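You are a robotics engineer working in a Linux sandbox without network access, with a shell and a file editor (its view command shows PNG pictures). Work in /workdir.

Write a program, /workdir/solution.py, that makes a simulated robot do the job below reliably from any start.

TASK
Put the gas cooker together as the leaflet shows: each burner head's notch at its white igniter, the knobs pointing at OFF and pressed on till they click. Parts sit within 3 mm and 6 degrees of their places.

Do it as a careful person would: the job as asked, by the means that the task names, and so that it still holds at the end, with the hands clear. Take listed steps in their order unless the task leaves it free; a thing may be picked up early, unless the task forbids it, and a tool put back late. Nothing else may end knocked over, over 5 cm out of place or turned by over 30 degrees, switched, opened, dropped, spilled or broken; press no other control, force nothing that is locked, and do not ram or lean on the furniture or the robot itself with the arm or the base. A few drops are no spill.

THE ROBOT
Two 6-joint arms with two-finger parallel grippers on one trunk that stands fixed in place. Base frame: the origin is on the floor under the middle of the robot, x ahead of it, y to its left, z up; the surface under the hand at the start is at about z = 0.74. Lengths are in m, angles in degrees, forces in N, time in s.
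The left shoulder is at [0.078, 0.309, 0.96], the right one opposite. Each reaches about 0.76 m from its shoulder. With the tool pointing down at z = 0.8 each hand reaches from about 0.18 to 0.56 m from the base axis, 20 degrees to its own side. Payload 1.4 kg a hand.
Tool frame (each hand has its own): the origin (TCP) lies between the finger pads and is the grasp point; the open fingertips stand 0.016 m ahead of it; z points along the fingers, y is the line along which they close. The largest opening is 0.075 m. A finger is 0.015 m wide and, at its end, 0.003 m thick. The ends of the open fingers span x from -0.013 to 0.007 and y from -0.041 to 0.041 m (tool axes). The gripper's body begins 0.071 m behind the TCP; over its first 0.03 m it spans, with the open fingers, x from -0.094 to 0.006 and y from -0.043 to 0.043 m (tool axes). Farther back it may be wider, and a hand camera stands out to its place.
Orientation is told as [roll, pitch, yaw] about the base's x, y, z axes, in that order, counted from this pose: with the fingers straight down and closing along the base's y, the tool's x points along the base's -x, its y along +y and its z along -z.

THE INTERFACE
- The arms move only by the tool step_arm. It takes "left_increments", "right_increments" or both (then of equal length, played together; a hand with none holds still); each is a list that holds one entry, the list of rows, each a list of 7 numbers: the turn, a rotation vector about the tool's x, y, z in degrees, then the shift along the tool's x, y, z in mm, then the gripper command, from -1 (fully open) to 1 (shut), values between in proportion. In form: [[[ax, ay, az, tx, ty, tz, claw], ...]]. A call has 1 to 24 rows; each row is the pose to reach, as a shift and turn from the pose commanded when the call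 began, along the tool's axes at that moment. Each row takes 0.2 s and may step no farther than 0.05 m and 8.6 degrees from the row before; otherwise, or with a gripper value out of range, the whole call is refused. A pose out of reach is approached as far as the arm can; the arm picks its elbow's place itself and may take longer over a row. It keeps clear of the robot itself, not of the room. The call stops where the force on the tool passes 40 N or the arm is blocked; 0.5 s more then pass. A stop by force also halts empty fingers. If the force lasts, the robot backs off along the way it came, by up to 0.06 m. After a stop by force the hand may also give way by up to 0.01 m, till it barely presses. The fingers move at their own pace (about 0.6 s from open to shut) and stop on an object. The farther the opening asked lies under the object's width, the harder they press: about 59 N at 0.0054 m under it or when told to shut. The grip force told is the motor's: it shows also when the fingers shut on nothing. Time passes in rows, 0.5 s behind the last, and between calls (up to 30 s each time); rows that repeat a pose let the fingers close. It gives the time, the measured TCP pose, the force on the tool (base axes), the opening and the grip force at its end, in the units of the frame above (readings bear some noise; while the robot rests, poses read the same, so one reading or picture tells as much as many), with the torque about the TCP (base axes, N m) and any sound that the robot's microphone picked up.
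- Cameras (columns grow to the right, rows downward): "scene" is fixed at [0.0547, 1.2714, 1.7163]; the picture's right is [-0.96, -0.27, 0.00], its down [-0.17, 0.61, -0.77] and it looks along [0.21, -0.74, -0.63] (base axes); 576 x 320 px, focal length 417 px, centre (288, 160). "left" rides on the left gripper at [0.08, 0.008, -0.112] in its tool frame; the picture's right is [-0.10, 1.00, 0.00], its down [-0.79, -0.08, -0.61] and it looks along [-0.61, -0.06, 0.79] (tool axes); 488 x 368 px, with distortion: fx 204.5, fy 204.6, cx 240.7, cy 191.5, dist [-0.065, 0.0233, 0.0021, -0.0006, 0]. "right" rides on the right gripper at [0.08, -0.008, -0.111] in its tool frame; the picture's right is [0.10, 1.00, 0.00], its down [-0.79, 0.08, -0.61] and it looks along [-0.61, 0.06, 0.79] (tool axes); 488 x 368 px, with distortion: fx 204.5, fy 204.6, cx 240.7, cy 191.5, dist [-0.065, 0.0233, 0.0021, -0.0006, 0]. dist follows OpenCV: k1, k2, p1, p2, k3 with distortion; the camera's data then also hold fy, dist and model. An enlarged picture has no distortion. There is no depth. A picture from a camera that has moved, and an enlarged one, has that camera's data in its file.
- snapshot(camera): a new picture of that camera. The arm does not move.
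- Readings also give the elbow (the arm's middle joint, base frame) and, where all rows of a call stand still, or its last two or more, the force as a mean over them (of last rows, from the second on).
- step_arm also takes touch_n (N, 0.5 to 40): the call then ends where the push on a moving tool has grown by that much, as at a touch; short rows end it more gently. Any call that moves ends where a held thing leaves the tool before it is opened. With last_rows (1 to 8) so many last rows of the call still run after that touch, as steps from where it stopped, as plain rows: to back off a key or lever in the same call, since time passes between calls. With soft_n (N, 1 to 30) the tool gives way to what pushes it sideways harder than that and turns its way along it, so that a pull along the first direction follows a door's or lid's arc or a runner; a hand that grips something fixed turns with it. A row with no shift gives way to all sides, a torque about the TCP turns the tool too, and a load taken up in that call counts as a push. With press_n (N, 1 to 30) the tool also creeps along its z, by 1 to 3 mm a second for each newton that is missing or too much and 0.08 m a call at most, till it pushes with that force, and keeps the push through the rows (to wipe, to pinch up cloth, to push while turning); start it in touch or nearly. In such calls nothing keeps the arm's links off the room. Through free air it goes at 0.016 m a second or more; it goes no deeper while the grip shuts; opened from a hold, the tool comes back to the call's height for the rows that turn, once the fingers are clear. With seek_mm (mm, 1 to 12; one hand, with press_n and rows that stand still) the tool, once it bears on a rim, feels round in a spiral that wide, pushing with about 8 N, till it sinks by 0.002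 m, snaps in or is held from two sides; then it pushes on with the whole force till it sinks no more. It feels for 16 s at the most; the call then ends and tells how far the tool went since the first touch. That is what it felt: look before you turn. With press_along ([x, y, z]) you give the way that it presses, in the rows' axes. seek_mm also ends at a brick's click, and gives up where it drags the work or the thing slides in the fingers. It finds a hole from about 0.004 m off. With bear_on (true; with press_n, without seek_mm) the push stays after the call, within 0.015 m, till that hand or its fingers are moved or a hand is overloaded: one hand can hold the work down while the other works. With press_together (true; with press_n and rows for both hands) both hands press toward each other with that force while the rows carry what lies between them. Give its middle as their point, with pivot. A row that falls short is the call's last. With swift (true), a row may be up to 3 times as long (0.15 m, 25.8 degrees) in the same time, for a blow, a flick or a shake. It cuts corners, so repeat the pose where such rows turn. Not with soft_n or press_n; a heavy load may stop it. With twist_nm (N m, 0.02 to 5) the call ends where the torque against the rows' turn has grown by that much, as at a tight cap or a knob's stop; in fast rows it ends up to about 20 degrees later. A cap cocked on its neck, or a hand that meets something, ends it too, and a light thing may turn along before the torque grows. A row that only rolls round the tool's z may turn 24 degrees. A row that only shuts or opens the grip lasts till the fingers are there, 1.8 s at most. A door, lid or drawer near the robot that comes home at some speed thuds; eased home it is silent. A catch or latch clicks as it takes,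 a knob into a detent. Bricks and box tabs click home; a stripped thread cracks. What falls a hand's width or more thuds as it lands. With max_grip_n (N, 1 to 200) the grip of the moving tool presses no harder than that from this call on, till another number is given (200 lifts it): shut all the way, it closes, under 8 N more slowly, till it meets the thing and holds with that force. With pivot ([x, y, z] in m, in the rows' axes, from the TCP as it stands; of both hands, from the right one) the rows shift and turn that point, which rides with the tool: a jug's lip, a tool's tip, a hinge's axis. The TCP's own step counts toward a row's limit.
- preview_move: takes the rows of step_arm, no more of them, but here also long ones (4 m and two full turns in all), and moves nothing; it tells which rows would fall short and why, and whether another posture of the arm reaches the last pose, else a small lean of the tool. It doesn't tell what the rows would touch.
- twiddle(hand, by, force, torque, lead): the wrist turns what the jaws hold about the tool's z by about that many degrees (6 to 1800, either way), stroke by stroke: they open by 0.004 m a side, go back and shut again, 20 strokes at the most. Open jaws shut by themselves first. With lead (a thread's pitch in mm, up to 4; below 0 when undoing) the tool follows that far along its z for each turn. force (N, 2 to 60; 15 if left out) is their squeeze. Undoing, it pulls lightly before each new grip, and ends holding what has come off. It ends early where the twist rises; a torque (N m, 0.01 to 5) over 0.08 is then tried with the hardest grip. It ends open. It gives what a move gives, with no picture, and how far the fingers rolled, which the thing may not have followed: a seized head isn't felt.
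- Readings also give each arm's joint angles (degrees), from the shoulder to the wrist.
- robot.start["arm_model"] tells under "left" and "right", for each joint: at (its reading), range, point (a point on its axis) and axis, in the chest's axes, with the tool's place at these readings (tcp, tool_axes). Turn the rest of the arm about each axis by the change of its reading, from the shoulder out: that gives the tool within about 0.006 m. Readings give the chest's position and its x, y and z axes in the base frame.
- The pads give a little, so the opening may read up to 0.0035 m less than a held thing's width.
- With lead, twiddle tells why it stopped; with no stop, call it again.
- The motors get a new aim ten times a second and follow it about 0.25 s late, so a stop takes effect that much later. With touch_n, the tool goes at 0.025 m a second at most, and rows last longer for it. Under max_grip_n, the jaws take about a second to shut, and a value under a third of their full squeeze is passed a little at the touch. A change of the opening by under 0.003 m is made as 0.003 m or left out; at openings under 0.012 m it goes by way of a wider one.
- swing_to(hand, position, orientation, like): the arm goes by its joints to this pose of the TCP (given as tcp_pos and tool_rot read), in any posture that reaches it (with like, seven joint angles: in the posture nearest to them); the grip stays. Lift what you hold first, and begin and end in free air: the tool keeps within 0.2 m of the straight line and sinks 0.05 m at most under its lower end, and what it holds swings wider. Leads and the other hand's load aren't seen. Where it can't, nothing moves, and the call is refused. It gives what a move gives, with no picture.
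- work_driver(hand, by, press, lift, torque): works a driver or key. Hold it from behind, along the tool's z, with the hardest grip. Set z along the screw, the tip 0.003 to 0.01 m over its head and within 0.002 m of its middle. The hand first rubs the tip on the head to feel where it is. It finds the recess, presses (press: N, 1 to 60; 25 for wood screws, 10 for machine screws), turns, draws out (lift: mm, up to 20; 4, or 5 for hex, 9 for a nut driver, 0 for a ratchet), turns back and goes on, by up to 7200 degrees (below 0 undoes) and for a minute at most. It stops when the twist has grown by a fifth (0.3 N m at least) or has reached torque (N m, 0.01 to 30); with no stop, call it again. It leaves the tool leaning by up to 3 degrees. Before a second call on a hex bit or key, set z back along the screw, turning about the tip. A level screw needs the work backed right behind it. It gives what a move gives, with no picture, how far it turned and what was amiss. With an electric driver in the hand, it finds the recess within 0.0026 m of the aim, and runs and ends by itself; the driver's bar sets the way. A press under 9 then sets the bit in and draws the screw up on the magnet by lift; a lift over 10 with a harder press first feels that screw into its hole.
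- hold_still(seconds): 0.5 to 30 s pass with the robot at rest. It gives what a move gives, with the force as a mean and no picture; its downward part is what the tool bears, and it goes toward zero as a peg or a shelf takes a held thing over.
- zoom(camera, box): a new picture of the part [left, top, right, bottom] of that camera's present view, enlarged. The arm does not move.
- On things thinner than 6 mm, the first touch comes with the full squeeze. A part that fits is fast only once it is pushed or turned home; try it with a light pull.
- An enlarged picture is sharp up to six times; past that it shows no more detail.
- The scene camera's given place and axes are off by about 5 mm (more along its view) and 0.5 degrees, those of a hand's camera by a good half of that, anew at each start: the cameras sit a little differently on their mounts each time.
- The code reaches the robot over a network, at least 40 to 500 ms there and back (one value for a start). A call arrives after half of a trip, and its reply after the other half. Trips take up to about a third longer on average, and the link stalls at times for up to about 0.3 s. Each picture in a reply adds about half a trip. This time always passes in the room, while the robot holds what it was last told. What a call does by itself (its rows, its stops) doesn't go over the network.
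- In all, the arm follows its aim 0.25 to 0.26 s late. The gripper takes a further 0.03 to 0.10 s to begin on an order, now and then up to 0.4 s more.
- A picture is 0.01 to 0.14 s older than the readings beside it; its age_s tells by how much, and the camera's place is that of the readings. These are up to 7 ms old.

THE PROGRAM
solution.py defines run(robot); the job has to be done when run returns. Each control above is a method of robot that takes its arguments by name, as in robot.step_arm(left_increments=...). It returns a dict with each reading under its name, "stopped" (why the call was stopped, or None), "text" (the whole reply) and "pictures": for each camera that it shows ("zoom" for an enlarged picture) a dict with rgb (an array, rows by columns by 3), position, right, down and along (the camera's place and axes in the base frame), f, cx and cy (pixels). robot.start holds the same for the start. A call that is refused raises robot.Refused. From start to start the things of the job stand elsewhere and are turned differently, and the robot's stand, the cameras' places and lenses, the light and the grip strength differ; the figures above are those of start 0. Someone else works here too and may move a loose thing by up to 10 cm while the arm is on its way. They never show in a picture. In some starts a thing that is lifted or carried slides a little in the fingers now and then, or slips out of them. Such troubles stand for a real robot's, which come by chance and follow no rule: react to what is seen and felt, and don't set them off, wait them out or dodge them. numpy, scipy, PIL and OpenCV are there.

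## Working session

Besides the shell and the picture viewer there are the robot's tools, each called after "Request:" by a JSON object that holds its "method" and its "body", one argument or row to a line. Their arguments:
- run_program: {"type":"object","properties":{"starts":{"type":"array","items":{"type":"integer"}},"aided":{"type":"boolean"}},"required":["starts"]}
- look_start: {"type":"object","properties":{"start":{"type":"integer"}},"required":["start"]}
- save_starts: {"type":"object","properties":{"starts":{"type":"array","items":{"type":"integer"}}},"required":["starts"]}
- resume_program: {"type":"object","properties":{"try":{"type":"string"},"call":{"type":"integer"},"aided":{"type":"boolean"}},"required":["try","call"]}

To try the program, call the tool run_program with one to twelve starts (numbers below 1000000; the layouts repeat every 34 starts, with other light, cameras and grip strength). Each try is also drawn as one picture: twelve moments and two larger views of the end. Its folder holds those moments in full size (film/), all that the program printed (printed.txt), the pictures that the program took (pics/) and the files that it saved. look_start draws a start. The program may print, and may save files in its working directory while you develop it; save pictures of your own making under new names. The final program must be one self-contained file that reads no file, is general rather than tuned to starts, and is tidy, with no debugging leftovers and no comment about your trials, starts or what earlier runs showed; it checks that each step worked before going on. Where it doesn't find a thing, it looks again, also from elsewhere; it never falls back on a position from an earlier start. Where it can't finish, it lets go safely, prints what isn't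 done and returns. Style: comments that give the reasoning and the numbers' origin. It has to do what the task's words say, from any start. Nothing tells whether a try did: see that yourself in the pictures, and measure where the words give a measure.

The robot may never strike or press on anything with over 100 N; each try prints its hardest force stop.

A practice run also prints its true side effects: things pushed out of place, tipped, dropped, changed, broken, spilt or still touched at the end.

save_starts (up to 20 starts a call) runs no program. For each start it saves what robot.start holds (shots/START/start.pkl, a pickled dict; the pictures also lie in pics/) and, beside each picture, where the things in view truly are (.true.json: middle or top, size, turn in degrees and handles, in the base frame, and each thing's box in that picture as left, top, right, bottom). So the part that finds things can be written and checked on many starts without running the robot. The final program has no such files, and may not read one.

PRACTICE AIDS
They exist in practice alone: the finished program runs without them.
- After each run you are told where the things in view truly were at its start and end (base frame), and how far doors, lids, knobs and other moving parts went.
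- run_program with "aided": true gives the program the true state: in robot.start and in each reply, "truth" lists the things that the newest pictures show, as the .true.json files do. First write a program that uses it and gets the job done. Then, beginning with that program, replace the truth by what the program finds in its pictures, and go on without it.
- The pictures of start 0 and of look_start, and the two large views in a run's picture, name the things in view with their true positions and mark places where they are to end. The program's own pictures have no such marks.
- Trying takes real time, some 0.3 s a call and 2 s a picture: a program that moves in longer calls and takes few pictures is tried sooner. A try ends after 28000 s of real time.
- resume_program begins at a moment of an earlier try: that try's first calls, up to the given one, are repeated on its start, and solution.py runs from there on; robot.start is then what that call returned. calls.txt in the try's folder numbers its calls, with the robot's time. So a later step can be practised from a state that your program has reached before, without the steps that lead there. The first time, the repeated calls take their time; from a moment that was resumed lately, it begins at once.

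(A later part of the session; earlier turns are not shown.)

```bash
cd /workdir && wc -l src/*.py && cat build.sh && cat src/i_job.py
```

```text
  121 src/a_base.py
  258 src/b_shapes.py
  235 src/c_vision.py
  248 src/d_arm.py
  136 src/e_kinds.py
  156 src/f_world.py
  219 src/g_plan.py
  247 src/h_eyes.py
  298 src/i_job.py
 1918 total
#!/bin/bash
cat /workdir/src/[a-z]_*.py > /workdir/main.py
# ---------------------------------------------------------------- the job

@contextmanager
def shunning(arm, T):
    """If the work at this tool pose goes wrong, the next plan avoids it.  A slip says nothing against it."""
    try:
        yield
    except Trouble as trouble:
        if "left the tool" not in str(trouble):
            arm.shunned.append(T)
        raise


class Job:
    def __init__(self, robot):
        self.world = World(robot)
        self.eyes = Eyes(robot, self.world)

    def look_round(self):
        """Calibrate both hands on their fingers and on the cooker, and find all parts."""
        world, eyes = self.world, self.eyes
        mounted = {}
        for arm in world.arms:
            rest(world, arm)
            mounted[arm] = eyes.set_mount(arm)
        eyes.find_cooker()
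        middle = world.cooker[:3, 3]
        for arm in sorted(world.arms, key=lambda a: a is not world.nearest_arm(middle)):
            for swivel, height in ((0, HIGH_UP), (0.5, HIGH_UP - 0.05), (-0.5, HIGH_UP - 0.05)):
                with suppress(Trouble):                 # not every view is within both arms' reach
                    eyes.face(arm, middle, height, swivel)
                    mounted[arm] = mounted[arm] or eyes.set_mount(arm)
                    eyes.see_cooker(arm)
        eyes.survey(arm.tool[:3, 3] * (0.5, 1, 1))
        world.note_ground()

    # ------------------------------------------------------------ taking and leaving

    def over(self, arm, T):
        """The pose some way over T from which the wide open hand sees what is under it."""
        points, obstacles = hand_points(OPEN), self.world.obstacles()
        options = [arm.tool_at(arm.joints_near(raised(T, height))) for height in np.arange(0.04, 0.15, 0.01)]
        return max(options, key=lambda P: min(0.012, clearance(carried(P, points), obstacles)))

    def pick(self, part, arm, grasp):
        """Take the part; False if it is no longer where the plan had it."""
        world, eyes, kind = self.world, self.eyes, part.kind
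        planned = part.place
        arm.opening = OPEN
        travel(world, arm, self.over(arm, grasp.tool(planned @ grasp.swing, kind.way_off(grasp))))
        for closer in (False, True):
            place = eyes.see_part(arm, part, 0.008 if closer else 0.02)
            if place is None:
                world.lose(part)
                return False
            if grasp.back is None and place[:3, 2] @ planned[:3, 2] > math.cos(10 * DEG):
                # The hand keeps its attitude over a tumbled part, as it has little room there.
                place = shifted(planned, carried(place - planned, kind.rim * UP))
            change = between(planned, place)
            if np.linalg.norm(change[:3]) > 0.02 or np.linalg.norm(change[3:]) > 10 * DEG:
                return False
            place = place @ grasp.swing
            T, poised = grasp.tool(place), grasp.tool(place, kind.way_off(grasp))
            if not closer:
                arm.set_fingers(grasp.opening)
                if BODY.gaps(carried(T, hand_points(OPEN))).min() < 0.035 and not arm.may_go(poised, T):
                    raise Trouble("the robot's body is in the way")
                arm.move(raised(poised, 0.015), poised)
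        for _ in range(3):                              # the joints stick and slip by a millimetre or two
            arm.move(T, speed=0.04, free=False)
            if np.linalg.norm(between(T, arm.tool)[:3]) < 2 * MM:
                break
        part.held, part.grasp = inverse(arm.tool) @ place, grasp
        arm.hold(part)
        arm.set_fingers(0)
        if abs(arm.width - grasp.span) > 3.5 * MM or arm.width < MM:
            self.let_go(arm)
            raise Trouble(f"the fingers missed the {kind.name}")
        arm.move(raised(arm.tool, 0.015), speed=0.05)
        with suppress(Trouble):                         # it is measured again before it is put anywhere
            eyes.see_load(arm)
        return True

    def let_go(self, arm):
        """Open the fingers and draw them off the part."""
        part, grasp = arm.load, arm.load.grasp
        part.place, part.held = arm.tool @ part.held, None
        arm.hold(None)
        arm.set_fingers(grasp.opening)
        T = grasp.tool(arm.tool @ inverse(grasp.place), part.kind.way_off(grasp))
        arm.move(arm.tool_at(arm.joints_near(T)), speed=0.06, free=False)

    def put_down(self, arm, spot=None):
        """Set the part down on the table, at this pose or else where it comes handy."""
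        world, part = self.world, arm.load
        if spot is None:
            spots = free_spots(world, part, [arm], [arm])[:3] + [part.place[:3, 3]] * int(part.place[2, 3] == TABLE)
            grasp = Grasp(inverse(part.held), part.grasp.back, 0, part.grasp.span, part.grasp.opening)
            _, spot = landing(world, arm, part, grasp, spots)
            if spot is None:
                raise Trouble(f"there is no place to put the {part.kind.name} down")
        travel(world, arm, raised(spot, 0.02) @ inverse(part.held))
        with suppress(Trouble):                         # the table needs no exact aim
            self.eyes.see_load(arm)
        arm.move(arm.load_to(raised(spot, -3 * MM)), speed=0.04, free=False)
        self.let_go(arm)
        part.place = spot
        if tilt_of(spot) > DEG:                         # it topples from there
            world.lose(part)

    def recover(self, arm):
        """After a mishap: put down what the fingers still hold, or note that it has fallen."""
        part = arm.load
        if part is None:
            return
        arm.set_fingers(0)
        if arm.width > MM:
            return self.put_down(arm)
        part.place, part.held = arm.tool @ part.held, None
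        arm.hold(None)
        self.world.lose(part)

    # ------------------------------------------------------------ putting on

    def put_on(self, arm, seat):
        """Steer the part in the fingers onto its seat and let go of it there."""
        world, eyes, part = self.world, self.eyes, arm.load
        kind = part.kind

        def look():
            home = shifted(eyes.see_cooker(arm, [eyes.see_load(arm)]) @ seat, offset)
            miss = between(home, arm.tool @ part.held)
            return home, np.linalg.norm(miss[:2]), miss[2]

        def lower_to(*heights, speed=0.04, free=True):
            arm.move(*[arm.load_to(raised(home, height)) for height in heights], speed=speed, free=free)

        travel(world, arm, raised(world.cooker @ seat, kind.hover) @ inverse(part.held))
        ahead, offset = turn_z(math.atan2(arm.eye[1, 2], arm.eye[0, 2]))[:, 0], 0
        home, aside, height = look()
        lower_to(kind.hover - 0.008, kind.entry + 0.006, speed=0.06)
        home, aside, height = look()
        # The camera is least sure along its line of sight, so later attempts aim a little nearer and farther.
        for attempt, shift in enumerate((0, 0, 1.3, -1.3, 0, 2.2, -2.2, 0)):
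            if attempt:
                offset = shift * MM * ahead
                home, aside, height = look()
            for _ in range(3):
                if aside < kind.slack and height > kind.entry + 0.5 * MM:
                    break
                lower_to(kind.entry + 0.004, free=height > kind.entry + 2 * MM)
                home, aside, height = look()
            snaps = arm.snaps
            for _ in range(2):                          # the second time it is drawn over the rim to the middle
                lower_to(kind.entry - 0.006, speed=0.025, free=False)
                home, aside, height = look()
                if height < kind.entry - 2 * MM:
                    break
            else:
                continue
            if height > 2.5 * MM:
                lower_to(-3 * MM, speed=0.025, free=False)
                home, aside, height = look()
            if height < 4 * MM and (kind is not KNOB or self.click(arm, snaps)):
                break
        else:
            raise Trouble(f"the {kind.name} does not go on")
        part.home = part.seat = seat
        self.let_go(arm)
        arm.follow([arm.joints_near(self.over(arm, raised(arm.tool, -0.015)))])
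        arm.set_fingers(OPEN)

    def click(self, arm, snaps):
        """Press the knob till one more snap is heard; such fits take 5 to 25 N."""
        for force in (18, 30, 30):
            if arm.snaps == snaps:
                arm.press(force)
                arm.swing(arm.q)
        return arm.snaps > snaps

    def check(self, arm, part, last_look=True):
        """Whether the part is home; if it is not at the last look, it counts as loose again."""
        world, seat = self.world, part.seat
        found = self.eyes.see_seated(arm, part)
        if found is not None:
            miss = between(part.home, found)
            # The task allows 3 mm and 6 degrees; the rest is left for the measurement's error.
            if np.linalg.norm(miss[:3]) < 2.6 * MM and tilt_of(found) < 2.5 * DEG and abs(miss[5]) < 4.5 * DEG:
                part.seat = part.home @ flat(*miss[:2] * 0.7, 0, miss[5])
                return True
        if last_look:
            part.place, part.seat = world.cooker @ (seat if found is None else found), None
            if found is None:
                world.lose(part)
        return False

    def inspect(self):
        """Look once more at the parts that lie on top, which a hand or a falling part may have touched."""
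        world = self.world
        seated = [p for p in world.parts if p.seat is not None]
        for part in sorted(seated, key=lambda p: world.where(p)[1, 3]):
            place = world.where(part)[:3, 3]
            covers = [p for p in seated if p.seat is not None and p.kind is not SUPPORT and
                      KINDS.index(p.kind) > KINDS.index(part.kind) and np.linalg.norm((world.where(p)[:3, 3] - place)[:2]) < 0.01]
            for swivel in () if covers else (0, 0.5, -0.5):
                arm = world.nearest_arm(place)
                with suppress(Trouble):                 # not every view is within reach
                    self.eyes.face(arm, place, HOB + 0.11, swivel)
                    if self.check(arm, part, swivel < 0):
                        break
        world.shaken = False

    # ------------------------------------------------------------ the whole

    def open_seats(self):
        """The seats that are still empty, in the leaflet's order, and within a step from left to right."""
        world, seats = self.world, []
        for step in STEPS:
            jobs = [(kind, flat(x * MM, y * MM, kind.seated, kind.yaw)) for kind, (x, y) in step]
            seats += sorted(jobs, key=lambda job: -(world.cooker @ job[1])[1, 3])
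        return [(kind, seat) for kind, seat in seats if not any(
            p.kind is kind and p.seat is not None and np.linalg.norm((p.seat - seat)[:3, 3]) < 0.01 for p in world.parts)]

    def carry(self, part, seat):
        """Bring the part one stage nearer to its seat or, without one, off the cooker."""
        world = self.world
        plan = make_plan(world, part, seat)
        arm, grasp = plan.arm, plan.grasp
        if arm is None:
            raise Stuck(f"neither hand can get at the {part.kind.name}")
        with shunning(arm, grasp.tool(part.place @ grasp.swing)):
            if not self.pick(part, arm, grasp):
                return
        if plan.seat is None:
            return self.put_down(arm, plan.spot)
        with shunning(arm, grasp.tool(world.cooker @ plan.seat)):
            self.put_on(arm, plan.seat)
            if not self.check(arm, part):
                raise Trouble(f"the {part.kind.name} is not on its seat")
        for arm in world.arms:
            arm.shunned.clear()

    def advance(self):
        """Do what is next; False when nothing is left to do."""
        world = self.world
        for arm in world.arms:
            self.recover(arm)
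        if self.eyes.missing():
            self.eyes.survey(world.last_seen)
        strays = [p for p in world.loose() if world.over_cooker(p.place[:3, 3])]
        if strays:
            self.carry(max(strays, key=lambda p: p.place[2, 3]), None)
        elif world.shaken or not self.open_seats():
            self.inspect()
        else:
            kind, seat = self.open_seats()[0]
            # The left one of two like parts goes to the left seat, which is served first.
            self.carry(max((p for p in world.loose() if p.kind is kind), key=lambda p: p.place[1, 3]), seat)
            return True
        return bool(self.open_seats())

    def assemble(self):
        fewest, tries = len(WANTED), 0
        while tries < 16:                               # a tumbled part takes up to six stages to its seat
            try:
                if not self.advance():
                    return
            except Trouble as trouble:
                print(f"Trying anew, as {trouble}.")
            left = len(self.open_seats())
            fewest, tries = min(fewest, left), 0 if left < fewest else tries + 1
        raise Stuck("a step fails again and again")

    def finish(self):
        """Leave nothing in the fingers, and the hands clear."""
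        for arm in self.world.arms:
            with suppress(Trouble):
                self.recover(arm)
            if arm.load:
                with suppress(Trouble):                 # as a last resort, straight down till it touches
                    arm.send([arm.joints_near(raised(arm.tool, -k * 0.01))
                              for k in range(1, int((arm.tool[2, 3] - TABLE) / 0.01))], touch_n=10)
                with suppress(Trouble):
                    self.let_go(arm)
            with suppress(Trouble):
                rest(self.world, arm)


def run(robot):
    job = Job(robot)
    try:
        job.look_round()
        job.assemble()
    except (Stuck, Trouble) as trouble:
        print(f"Stopped, as {trouble}.")
    job.finish()
    left = [kind.name for kind, _ in job.open_seats()]
    print("Not put on: " + ", ".join(left) if left else "The cooker is put together.")
```

```bash
cd /workdir && cat src/a_base.py src/d_arm.py
```

```text
"""Put the gas cooker together.

Every thing is known by its outline.  The hand cameras fit these outlines to their pictures, which
gives a thing's pose relative to the camera to a few tenths of a millimetre.  The arms' own readings
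are off by up to a centimetre, so they only carry the hand from one look to the next: each grasp and
each placing is steered by what the camera sees of the part and of its seat.

Poses are 4 x 4 matrices, lengths are metres and angles radians; shapes are written in millimetres.
"""
import math
import re
from contextlib import contextmanager, suppress

import cv2
import numpy as np
from scipy.spatial import ConvexHull

cv2.setNumThreads(1)

MM = 0.001
DEG = math.pi / 180
TABLE = 0.74                # height of the table, from the task
HOB = TABLE + 0.0623        # height of the cooker's top sheet
HIGH_UP = TABLE + 0.25      # hands at this height pass over everything
UP = np.array([0.0, 0.0, 1.0])


class Trouble(Exception):
    """A step did not work; the caller looks again and tries anew."""


class Stuck(Exception):
    """There is no way to go on."""


# ---------------------------------------------------------------- poses

def pose(rotation=None, position=(0, 0, 0)):
    T = np.eye(4)
    if rotation is not None:
        T[:3, :3] = rotation
    T[:3, 3] = position
    return T


def turn(vector):
    return cv2.Rodrigues(np.asarray(vector, float))[0]


def turn_x(a):
    c, s = math.cos(a), math.sin(a)
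    return np.array([[1, 0, 0], [0, c, -s], [0, s, c]])


def turn_y(a):
    c, s = math.cos(a), math.sin(a)
    return np.array([[c, 0, s], [0, 1, 0], [-s, 0, c]])


def turn_z(a):
    c, s = math.cos(a), math.sin(a)
    return np.array([[c, -s, 0], [s, c, 0], [0, 0, 1]])


def inverse(T):
    return pose(T[:3, :3].T, -T[:3, :3].T @ T[:3, 3])


def carried(T, points):
    return np.asarray(points, float) @ T[:3, :3].T + T[:3, 3]


def from_vector(x):
    """The pose with shift x[:3] and rotation vector x[3:]."""
    return pose(turn(x[3:]), x[:3])


def to_vector(T):
    R = T[:3, :3]
    axis = np.array([R[2, 1] - R[1, 2], R[0, 2] - R[2, 0], R[1, 0] - R[0, 1]]) / 2
    sine = np.linalg.norm(axis)
    return np.r_[T[:3, 3], axis * math.atan2(sine, (np.trace(R) - 1) / 2) / max(sine, 1e-12)]


def between(A, B):
    """B as seen from A, as a vector."""
    return to_vector(inverse(A) @ B)


def flat(x, y, z, yaw=0.0):
    return pose(turn_z(yaw), (x, y, z))


def yaw_of(T):
    return math.atan2(T[1, 0] - T[0, 1], T[0, 0] + T[1, 1])


def tilt_of(T):
    return math.acos(min(1.0, T[2, 2]))


def shifted(T, shift):
    return pose(T[:3, :3], T[:3, 3] + shift)


def raised(T, height):
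    return shifted(T, height * UP)


def hand_down(heading, lean=0.0):
    """Fingers down, the camera behind them as seen along `heading`, their tips leaning ahead."""
    return turn_z(heading) @ turn_y(math.pi - lean)


def grid(reach, step):
    """Level shifts that fill a disc."""
    n = int(reach / step + 0.5)
    x, y = np.mgrid[-n:n + 1, -n:n + 1].reshape(2, -1) * step
    return np.c_[x, y, 0 * x][np.hypot(x, y) < reach + step / 2]


# ---------------------------------------------------------------- the arms

# The chain of robot.start["arm_model"]: azimuth, shoulder, elbow, wrist pitch, yaw and roll.
UPPER, FORE, BEND = 0.264, math.hypot(0.06, 0.245), math.atan2(0.06, 0.245)
WRIST, TOOL = 0.0741, np.array([0.044, 0, 0.1663])
LOW = np.array([-110, -84, 22, -86, -86, -116]) * DEG   # the joints' ranges, less about 2 degrees
HIGH = np.array([110, 114, 170, 86, 86, 116]) * DEG
FRICTION = np.array([0.17, 0.8, 0.55, 0.45, 0.55, 0.4]) * DEG   # how far each joint trails its command
YIELD = np.array([0, 0.7, 0.62, 3.4, 3.4, 3.4]) * DEG   # how far it gives way per N m, from its force readings
PLAY = 0.14 * DEG                                       # the azimuth's gear play, to each side
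OPEN = 0.075
FLIP = np.diag([-1.0, 1, -1])                           # the tool's axes at roll = pitch = yaw = 0


def forward(q):
    """The tool's pose, from the foot of the arm."""
    a, b, c = q[1], q[1] + q[2], q[1] + q[2] + q[3]
    out = 0.02 + UPPER * math.sin(a) + FORE * math.sin(b - BEND) + WRIST * math.sin(c)
    up = UPPER * math.cos(a) + FORE * math.cos(b - BEND) + WRIST * math.cos(c)
    R = turn_z(q[0]) @ turn_y(c) @ turn_x(q[4]) @ turn_z(q[5])
    return pose(R, np.array([out * math.cos(q[0]), out * math.sin(q[0]), up]) + R @ TOOL)


def backward(T):
    """The joint angles for a tool pose, elbow up; None if the arm is too short."""
    x, y, z = T[:3, 3] - T[:3, :3] @ TOOL
    azimuth = math.atan2(y, x)
    R = turn_z(-azimuth) @ T[:3, :3]
    pitch = math.atan2(R[0, 2], R[2, 2]) % (2 * math.pi)
    out, up = math.hypot(x, y) - 0.02 - WRIST * math.sin(pitch), z - WRIST * math.cos(pitch)
    cosine = (out * out + up * up - UPPER ** 2 - FORE ** 2) / (2 * UPPER * FORE)
    if abs(cosine) > 1:
        return None
    bend = math.acos(cosine)
    shoulder = math.atan2(out, up) - math.atan2(FORE * math.sin(bend), UPPER + FORE * cosine)
    return np.array([azimuth, shoulder, bend + BEND, pitch - shoulder - bend - BEND,
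                     -math.asin(max(-1.0, min(1.0, R[1, 2]))), math.atan2(R[1, 0], R[1, 1])])


class Arm:
    """One arm with its camera.  `q` are the joints as read; `tool` is where the hand really is."""

    def __init__(self, robot, name, error):
        self.robot, self.name = robot, name
        self.foot = np.array([0.06, 0.3 if name == "left" else -0.3, 0.96])
        self.error = error                              # six joint offsets and a shift of the foot
        # Beyond the load's sag, a joint's command less its reading is friction times its direction plus a rest.
        self.lag = np.column_stack([FRICTION, 0 * FRICTION])
        self.lag_doubt = np.array([np.diag([0.3 * f, 0.3 * f]) ** 2 for f in FRICTION])
        self.q, self.play, self.opening = None, 0.0, OPEN
        self.latched = False                            # whether a snap was heard, and no pop since
        self.note(robot.start)
        self.aim = None                                 # the joints last commanded, where known
        self.lens = View(robot.start["pictures"][name])
        self.mount = inverse(self.tool) @ self.lens.told    # the camera in the tool's frame
        self.load = None                                # the part in the fingers
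        self.shunned = []                               # tool poses at which the present part has gone wrong

    def note(self, reply):
        j, side = np.array(reply[self.name + "_joint angles"]) * DEG, np.sign(-self.foot[1])
        q = np.array([side * j[0], j[1], j[3], j[4], side * (j[5] - 90 * DEG), side * j[6]])
        if self.q is not None:                          # the arm trails the motor by the play
            self.play = np.clip(self.play - (q[0] - self.q[0]), -PLAY, PLAY)
        self.q, self.width, self.reply = q, reply[self.name + "_width"], reply
        for sound in re.findall("snap|click|pop", "".join(re.findall("heard:.*", reply.get("text", "")))):
            self.latched = sound != "pop"

    def tool_at(self, q, play=0.0):
        q = q + self.error[:6]
        q[0] += play
        return shifted(forward(q), self.foot + self.error[6:])

    @property
    def tool(self):
        return self.tool_at(self.q, self.play)

    @property
    def eye(self):
        return self.tool @ self.mount

    def joints(self, T, margin=0.0):
        """The readings that put the tool at T; None if out of reach."""
        q = backward(shifted(T, -self.foot - self.error[6:]))
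        if q is not None:
            q -= self.error[:6]
            if (q > LOW + margin).all() and (q < HIGH - margin).all():
                return q
        return None

    def line(self, start, end):
        """Joint angles along the straight way between two tool poses."""
        way = between(start, end)
        count = 1 + int(np.linalg.norm(way[:3]) / 0.015)
        if self.joints(end) is None:
            raise Trouble("out of reach")
        return [self.joints_near(start @ from_vector(way * k / count)) for k in range(1, count + 1)]

    def joints_near(self, T):
        """Joints for T; where that is out of reach, for a pose that leans out more and lies nearer."""
        out = (T[:3, 3] - self.foot) * (1, 1, 0)
        out /= np.linalg.norm(out)
        for k in range(25):
            q = self.joints(pose(turn(np.cross(out, UP) * k * 2 * DEG) @ T[:3, :3], T[:3, 3] - k * 2 * MM * out))
            if q is not None:
                return q
        raise Trouble("out of reach")

    def load_to(self, place):
        """The tool's pose that brings the load to `place`; at the end of the reach it may tilt by 3 degrees."""
        across = np.cross(place[:3, 3] - self.foot, UP)
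        for tilt in np.arange(0, 3.1, 0.5) * DEG:
            T = pose(turn(tilt * across / np.linalg.norm(across)) @ place[:3, :3], place[:3, 3]) @ inverse(self.load.held)
            if self.joints(T) is not None:
                return T
        raise Trouble("out of reach")

    def order(self, control, **arguments):
        """Call a control that moves the arm; it has to run to its end."""
        self.aim = None
        try:
            self.note(control(**arguments))
        except self.robot.Refused as refusal:
            raise Trouble(f"a move was refused: {refusal}") from None
        if self.reply["stopped"] or "out of reach" in self.reply["text"]:
            raise Trouble(f"a move ended early: {self.reply['stopped'] or 'out of reach'}")

    def swing(self, q):
        """An absolute move; it also makes the commanded pose known again."""
        T = shifted(forward(q), self.foot)
        R = T[:3, :3] @ FLIP
        angles = math.atan2(R[2, 1], R[2, 2]), -math.asin(R[2, 0]), math.atan2(R[1, 0], R[0, 0])
        self.order(self.robot.swing_to, hand=self.name, position=T[:3, 3].tolist(),
                   orientation=[a / DEG for a in angles], like=list(self.reply[self.name + "_joint angles"]))
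        self.aim = q

    def rows(self, start, poses):
        """The argument of step_arm that leads from one commanded pose through others."""
        ways, claw = [between(start, T) for T in poses], 1 - 2 * self.opening / OPEN
        return {self.name + "_increments": [[[*(w[3:] / DEG).tolist(), *(w[:3] / MM).tolist(), claw] for w in ways]]}

    def commanded(self):
        if self.aim is None:
            self.swing(self.q)
        return forward(self.aim)

    def may_go(self, *poses):
        """Ask the robot whether it would let the tool go through these poses."""
        start, postures = self.commanded(), [self.joints(T) for T in poses]
        if any(q is None for q in postures):
            return False
        return "short" not in self.robot.preview_move(**self.rows(start, map(forward, postures)))["text"]

    def send(self, aims, **options):
        """Command joint angles, one set a row."""
        poses = [self.commanded()]
        for q in aims:                                  # split what exceeds a row's 50 mm and 8.6 degrees
            last = poses[-1]
            way = between(last, forward(q))
            count = 1 + int(max(np.linalg.norm(way[:3]) / 0.048, np.linalg.norm(way[3:]) / (8.3 * DEG)))
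            poses += [last @ from_vector(way * k / count) for k in range(1, count + 1)]
        for first in range(1, len(poses), 24):
            self.order(self.robot.step_arm, **self.rows(poses[first - 1], poses[first:first + 24]), **options)
        self.aim = aims[-1]

    def sag(self, q, push=0.0):
        """How far each joint has to be commanded ahead to bear the load, or to push it down (N)."""
        if self.load is None:
            return np.zeros(6)
        here, *nudged = ((forward(q + nudge) @ self.load.held)[2, 3] for nudge in 1e-4 * np.eye(7, 6, -1))
        return YIELD * (self.load.kind.weight - push) * (np.array(nudged) - here) / 1e-4

    def follow(self, path, speed=0.15, free=True):
        """Move through joint angles, each joint commanded ahead by its friction, its sag and its play.

        In `free` air the arm has to arrive, and its lag there refines the friction figures."""
        self.commanded()
        here = self.q + [self.play, 0, 0, 0, 0, 0]
        path = np.array([here, *path])
        ways = [between(forward(a), forward(b)) for a, b in zip(path, path[1:])]
        # Turning the hand by a radian counts like 0.25 m of travel.
        ends = np.cumsum([0] + [max(np.linalg.norm(w[:3]), 0.25 * np.linalg.norm(w[3:]), 1e-6) for w in ways])
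        count = math.ceil(ends[-1] / (0.2 * speed))
        if count > 2:                                   # start and stop at half speed
            marks = np.r_[0, np.arange(0.5, count), count] / count
        else:
            marks = np.arange(count + 1) / count
        steps = np.column_stack([np.interp(marks * ends[-1], ends, column) for column in path.T])
        moves = np.diff(steps, axis=0)
        moving = np.abs(moves).sum(0) > 0.05 * DEG      # less is below what a joint can do
        aims = steps[1:] + np.sign(moves) * moving * self.lag[:, 0] + self.lag[:, 1] + [self.sag(q) for q in steps[1:]]
        aims[:, 0] += np.sign(moves[:, 0]) * PLAY if moving[0] else -self.play
        self.send(aims)
        self.lag_doubt[:, 1, 1] += ends[-1] * (0.5 * FRICTION) ** 2
        if free:
            lag = self.aim - self.q - self.sag(self.q)
            if np.abs(lag).max() > 4 * DEG:
                self.aim = None
                raise Trouble("the arm fell short")
            last = moves[-2:].sum(0)
            for j in np.flatnonzero((np.abs(last) > 0.5 * DEG) & (last * moves[-1] > 0)):
                rate, doubt = np.array([np.sign(last[j]), 1]), self.lag_doubt[j]
                gain = doubt @ rate / (rate @ doubt @ rate + (0.25 * DEG) ** 2)
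                self.lag[j] += gain * (lag[j] - rate @ self.lag[j])
                doubt -= np.outer(gain, rate @ doubt)

    def hold(self, part):
        """Note a new load, or None; the joints' sag changes with it."""
        self.load, self.latched = part, self.latched and part is None
        self.lag[:, 1] = 0
        self.lag_doubt[:, 0, 1] = self.lag_doubt[:, 1, 0] = 0
        self.lag_doubt[:, 1, 1] = (FRICTION * (0.4 if part else 0.3)) ** 2

    def move(self, *poses, speed=0.08, free=True):
        """Go in straight lines through the tool poses."""
        self.follow([q for a, b in zip((self.tool, *poses), poses) for q in self.line(a, b)], speed, free)

    def press(self, force):
        """Push the load straight down with this force, and ease off.

        Each joint is commanded ahead by just what it will yield, so the hand neither leans nor slides."""
        q = self.q
        try:
            self.send([np.clip(q + self.sag(q, force * k / 6), LOW, HIGH) for k in np.r_[1:7, 6, 6:-1:-1]])
        except Trouble:                                 # the robot may take so long a lead for a blocked arm
            self.swing(q)

    def set_fingers(self, opening):
        """Open or shut on the spot."""
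        self.commanded()
        self.opening = opening
        self.send([self.aim] * 2)

    def picture(self, points=None, margin=0.0):
        """A picture from the hand: all of it, or enlarged round world points."""
        box = None
        if points is not None:
            points = carried(inverse(self.eye), points)
            pixels, size = self.lens.project(points), self.lens.size
            pad = margin / np.linalg.norm(points, axis=1).min() * self.lens.focal[0]
            low, high = np.maximum(pixels.min(0) - pad, 0), np.minimum(pixels.max(0) + pad, size)
            half = size / 2 * max(1 / 6, *((high - low) / size))    # sharp up to six times
            middle = np.clip((low + high) / 2, half, size - half)
            if half[0] < 0.4 * size[0]:
                box = [*(middle - half).tolist(), *(middle + half).tolist()]
        reply = self.robot.zoom(camera=self.name, box=box) if box else self.robot.snapshot(camera=self.name)
        return View(reply["pictures"]["zoom" if box else self.name])
```

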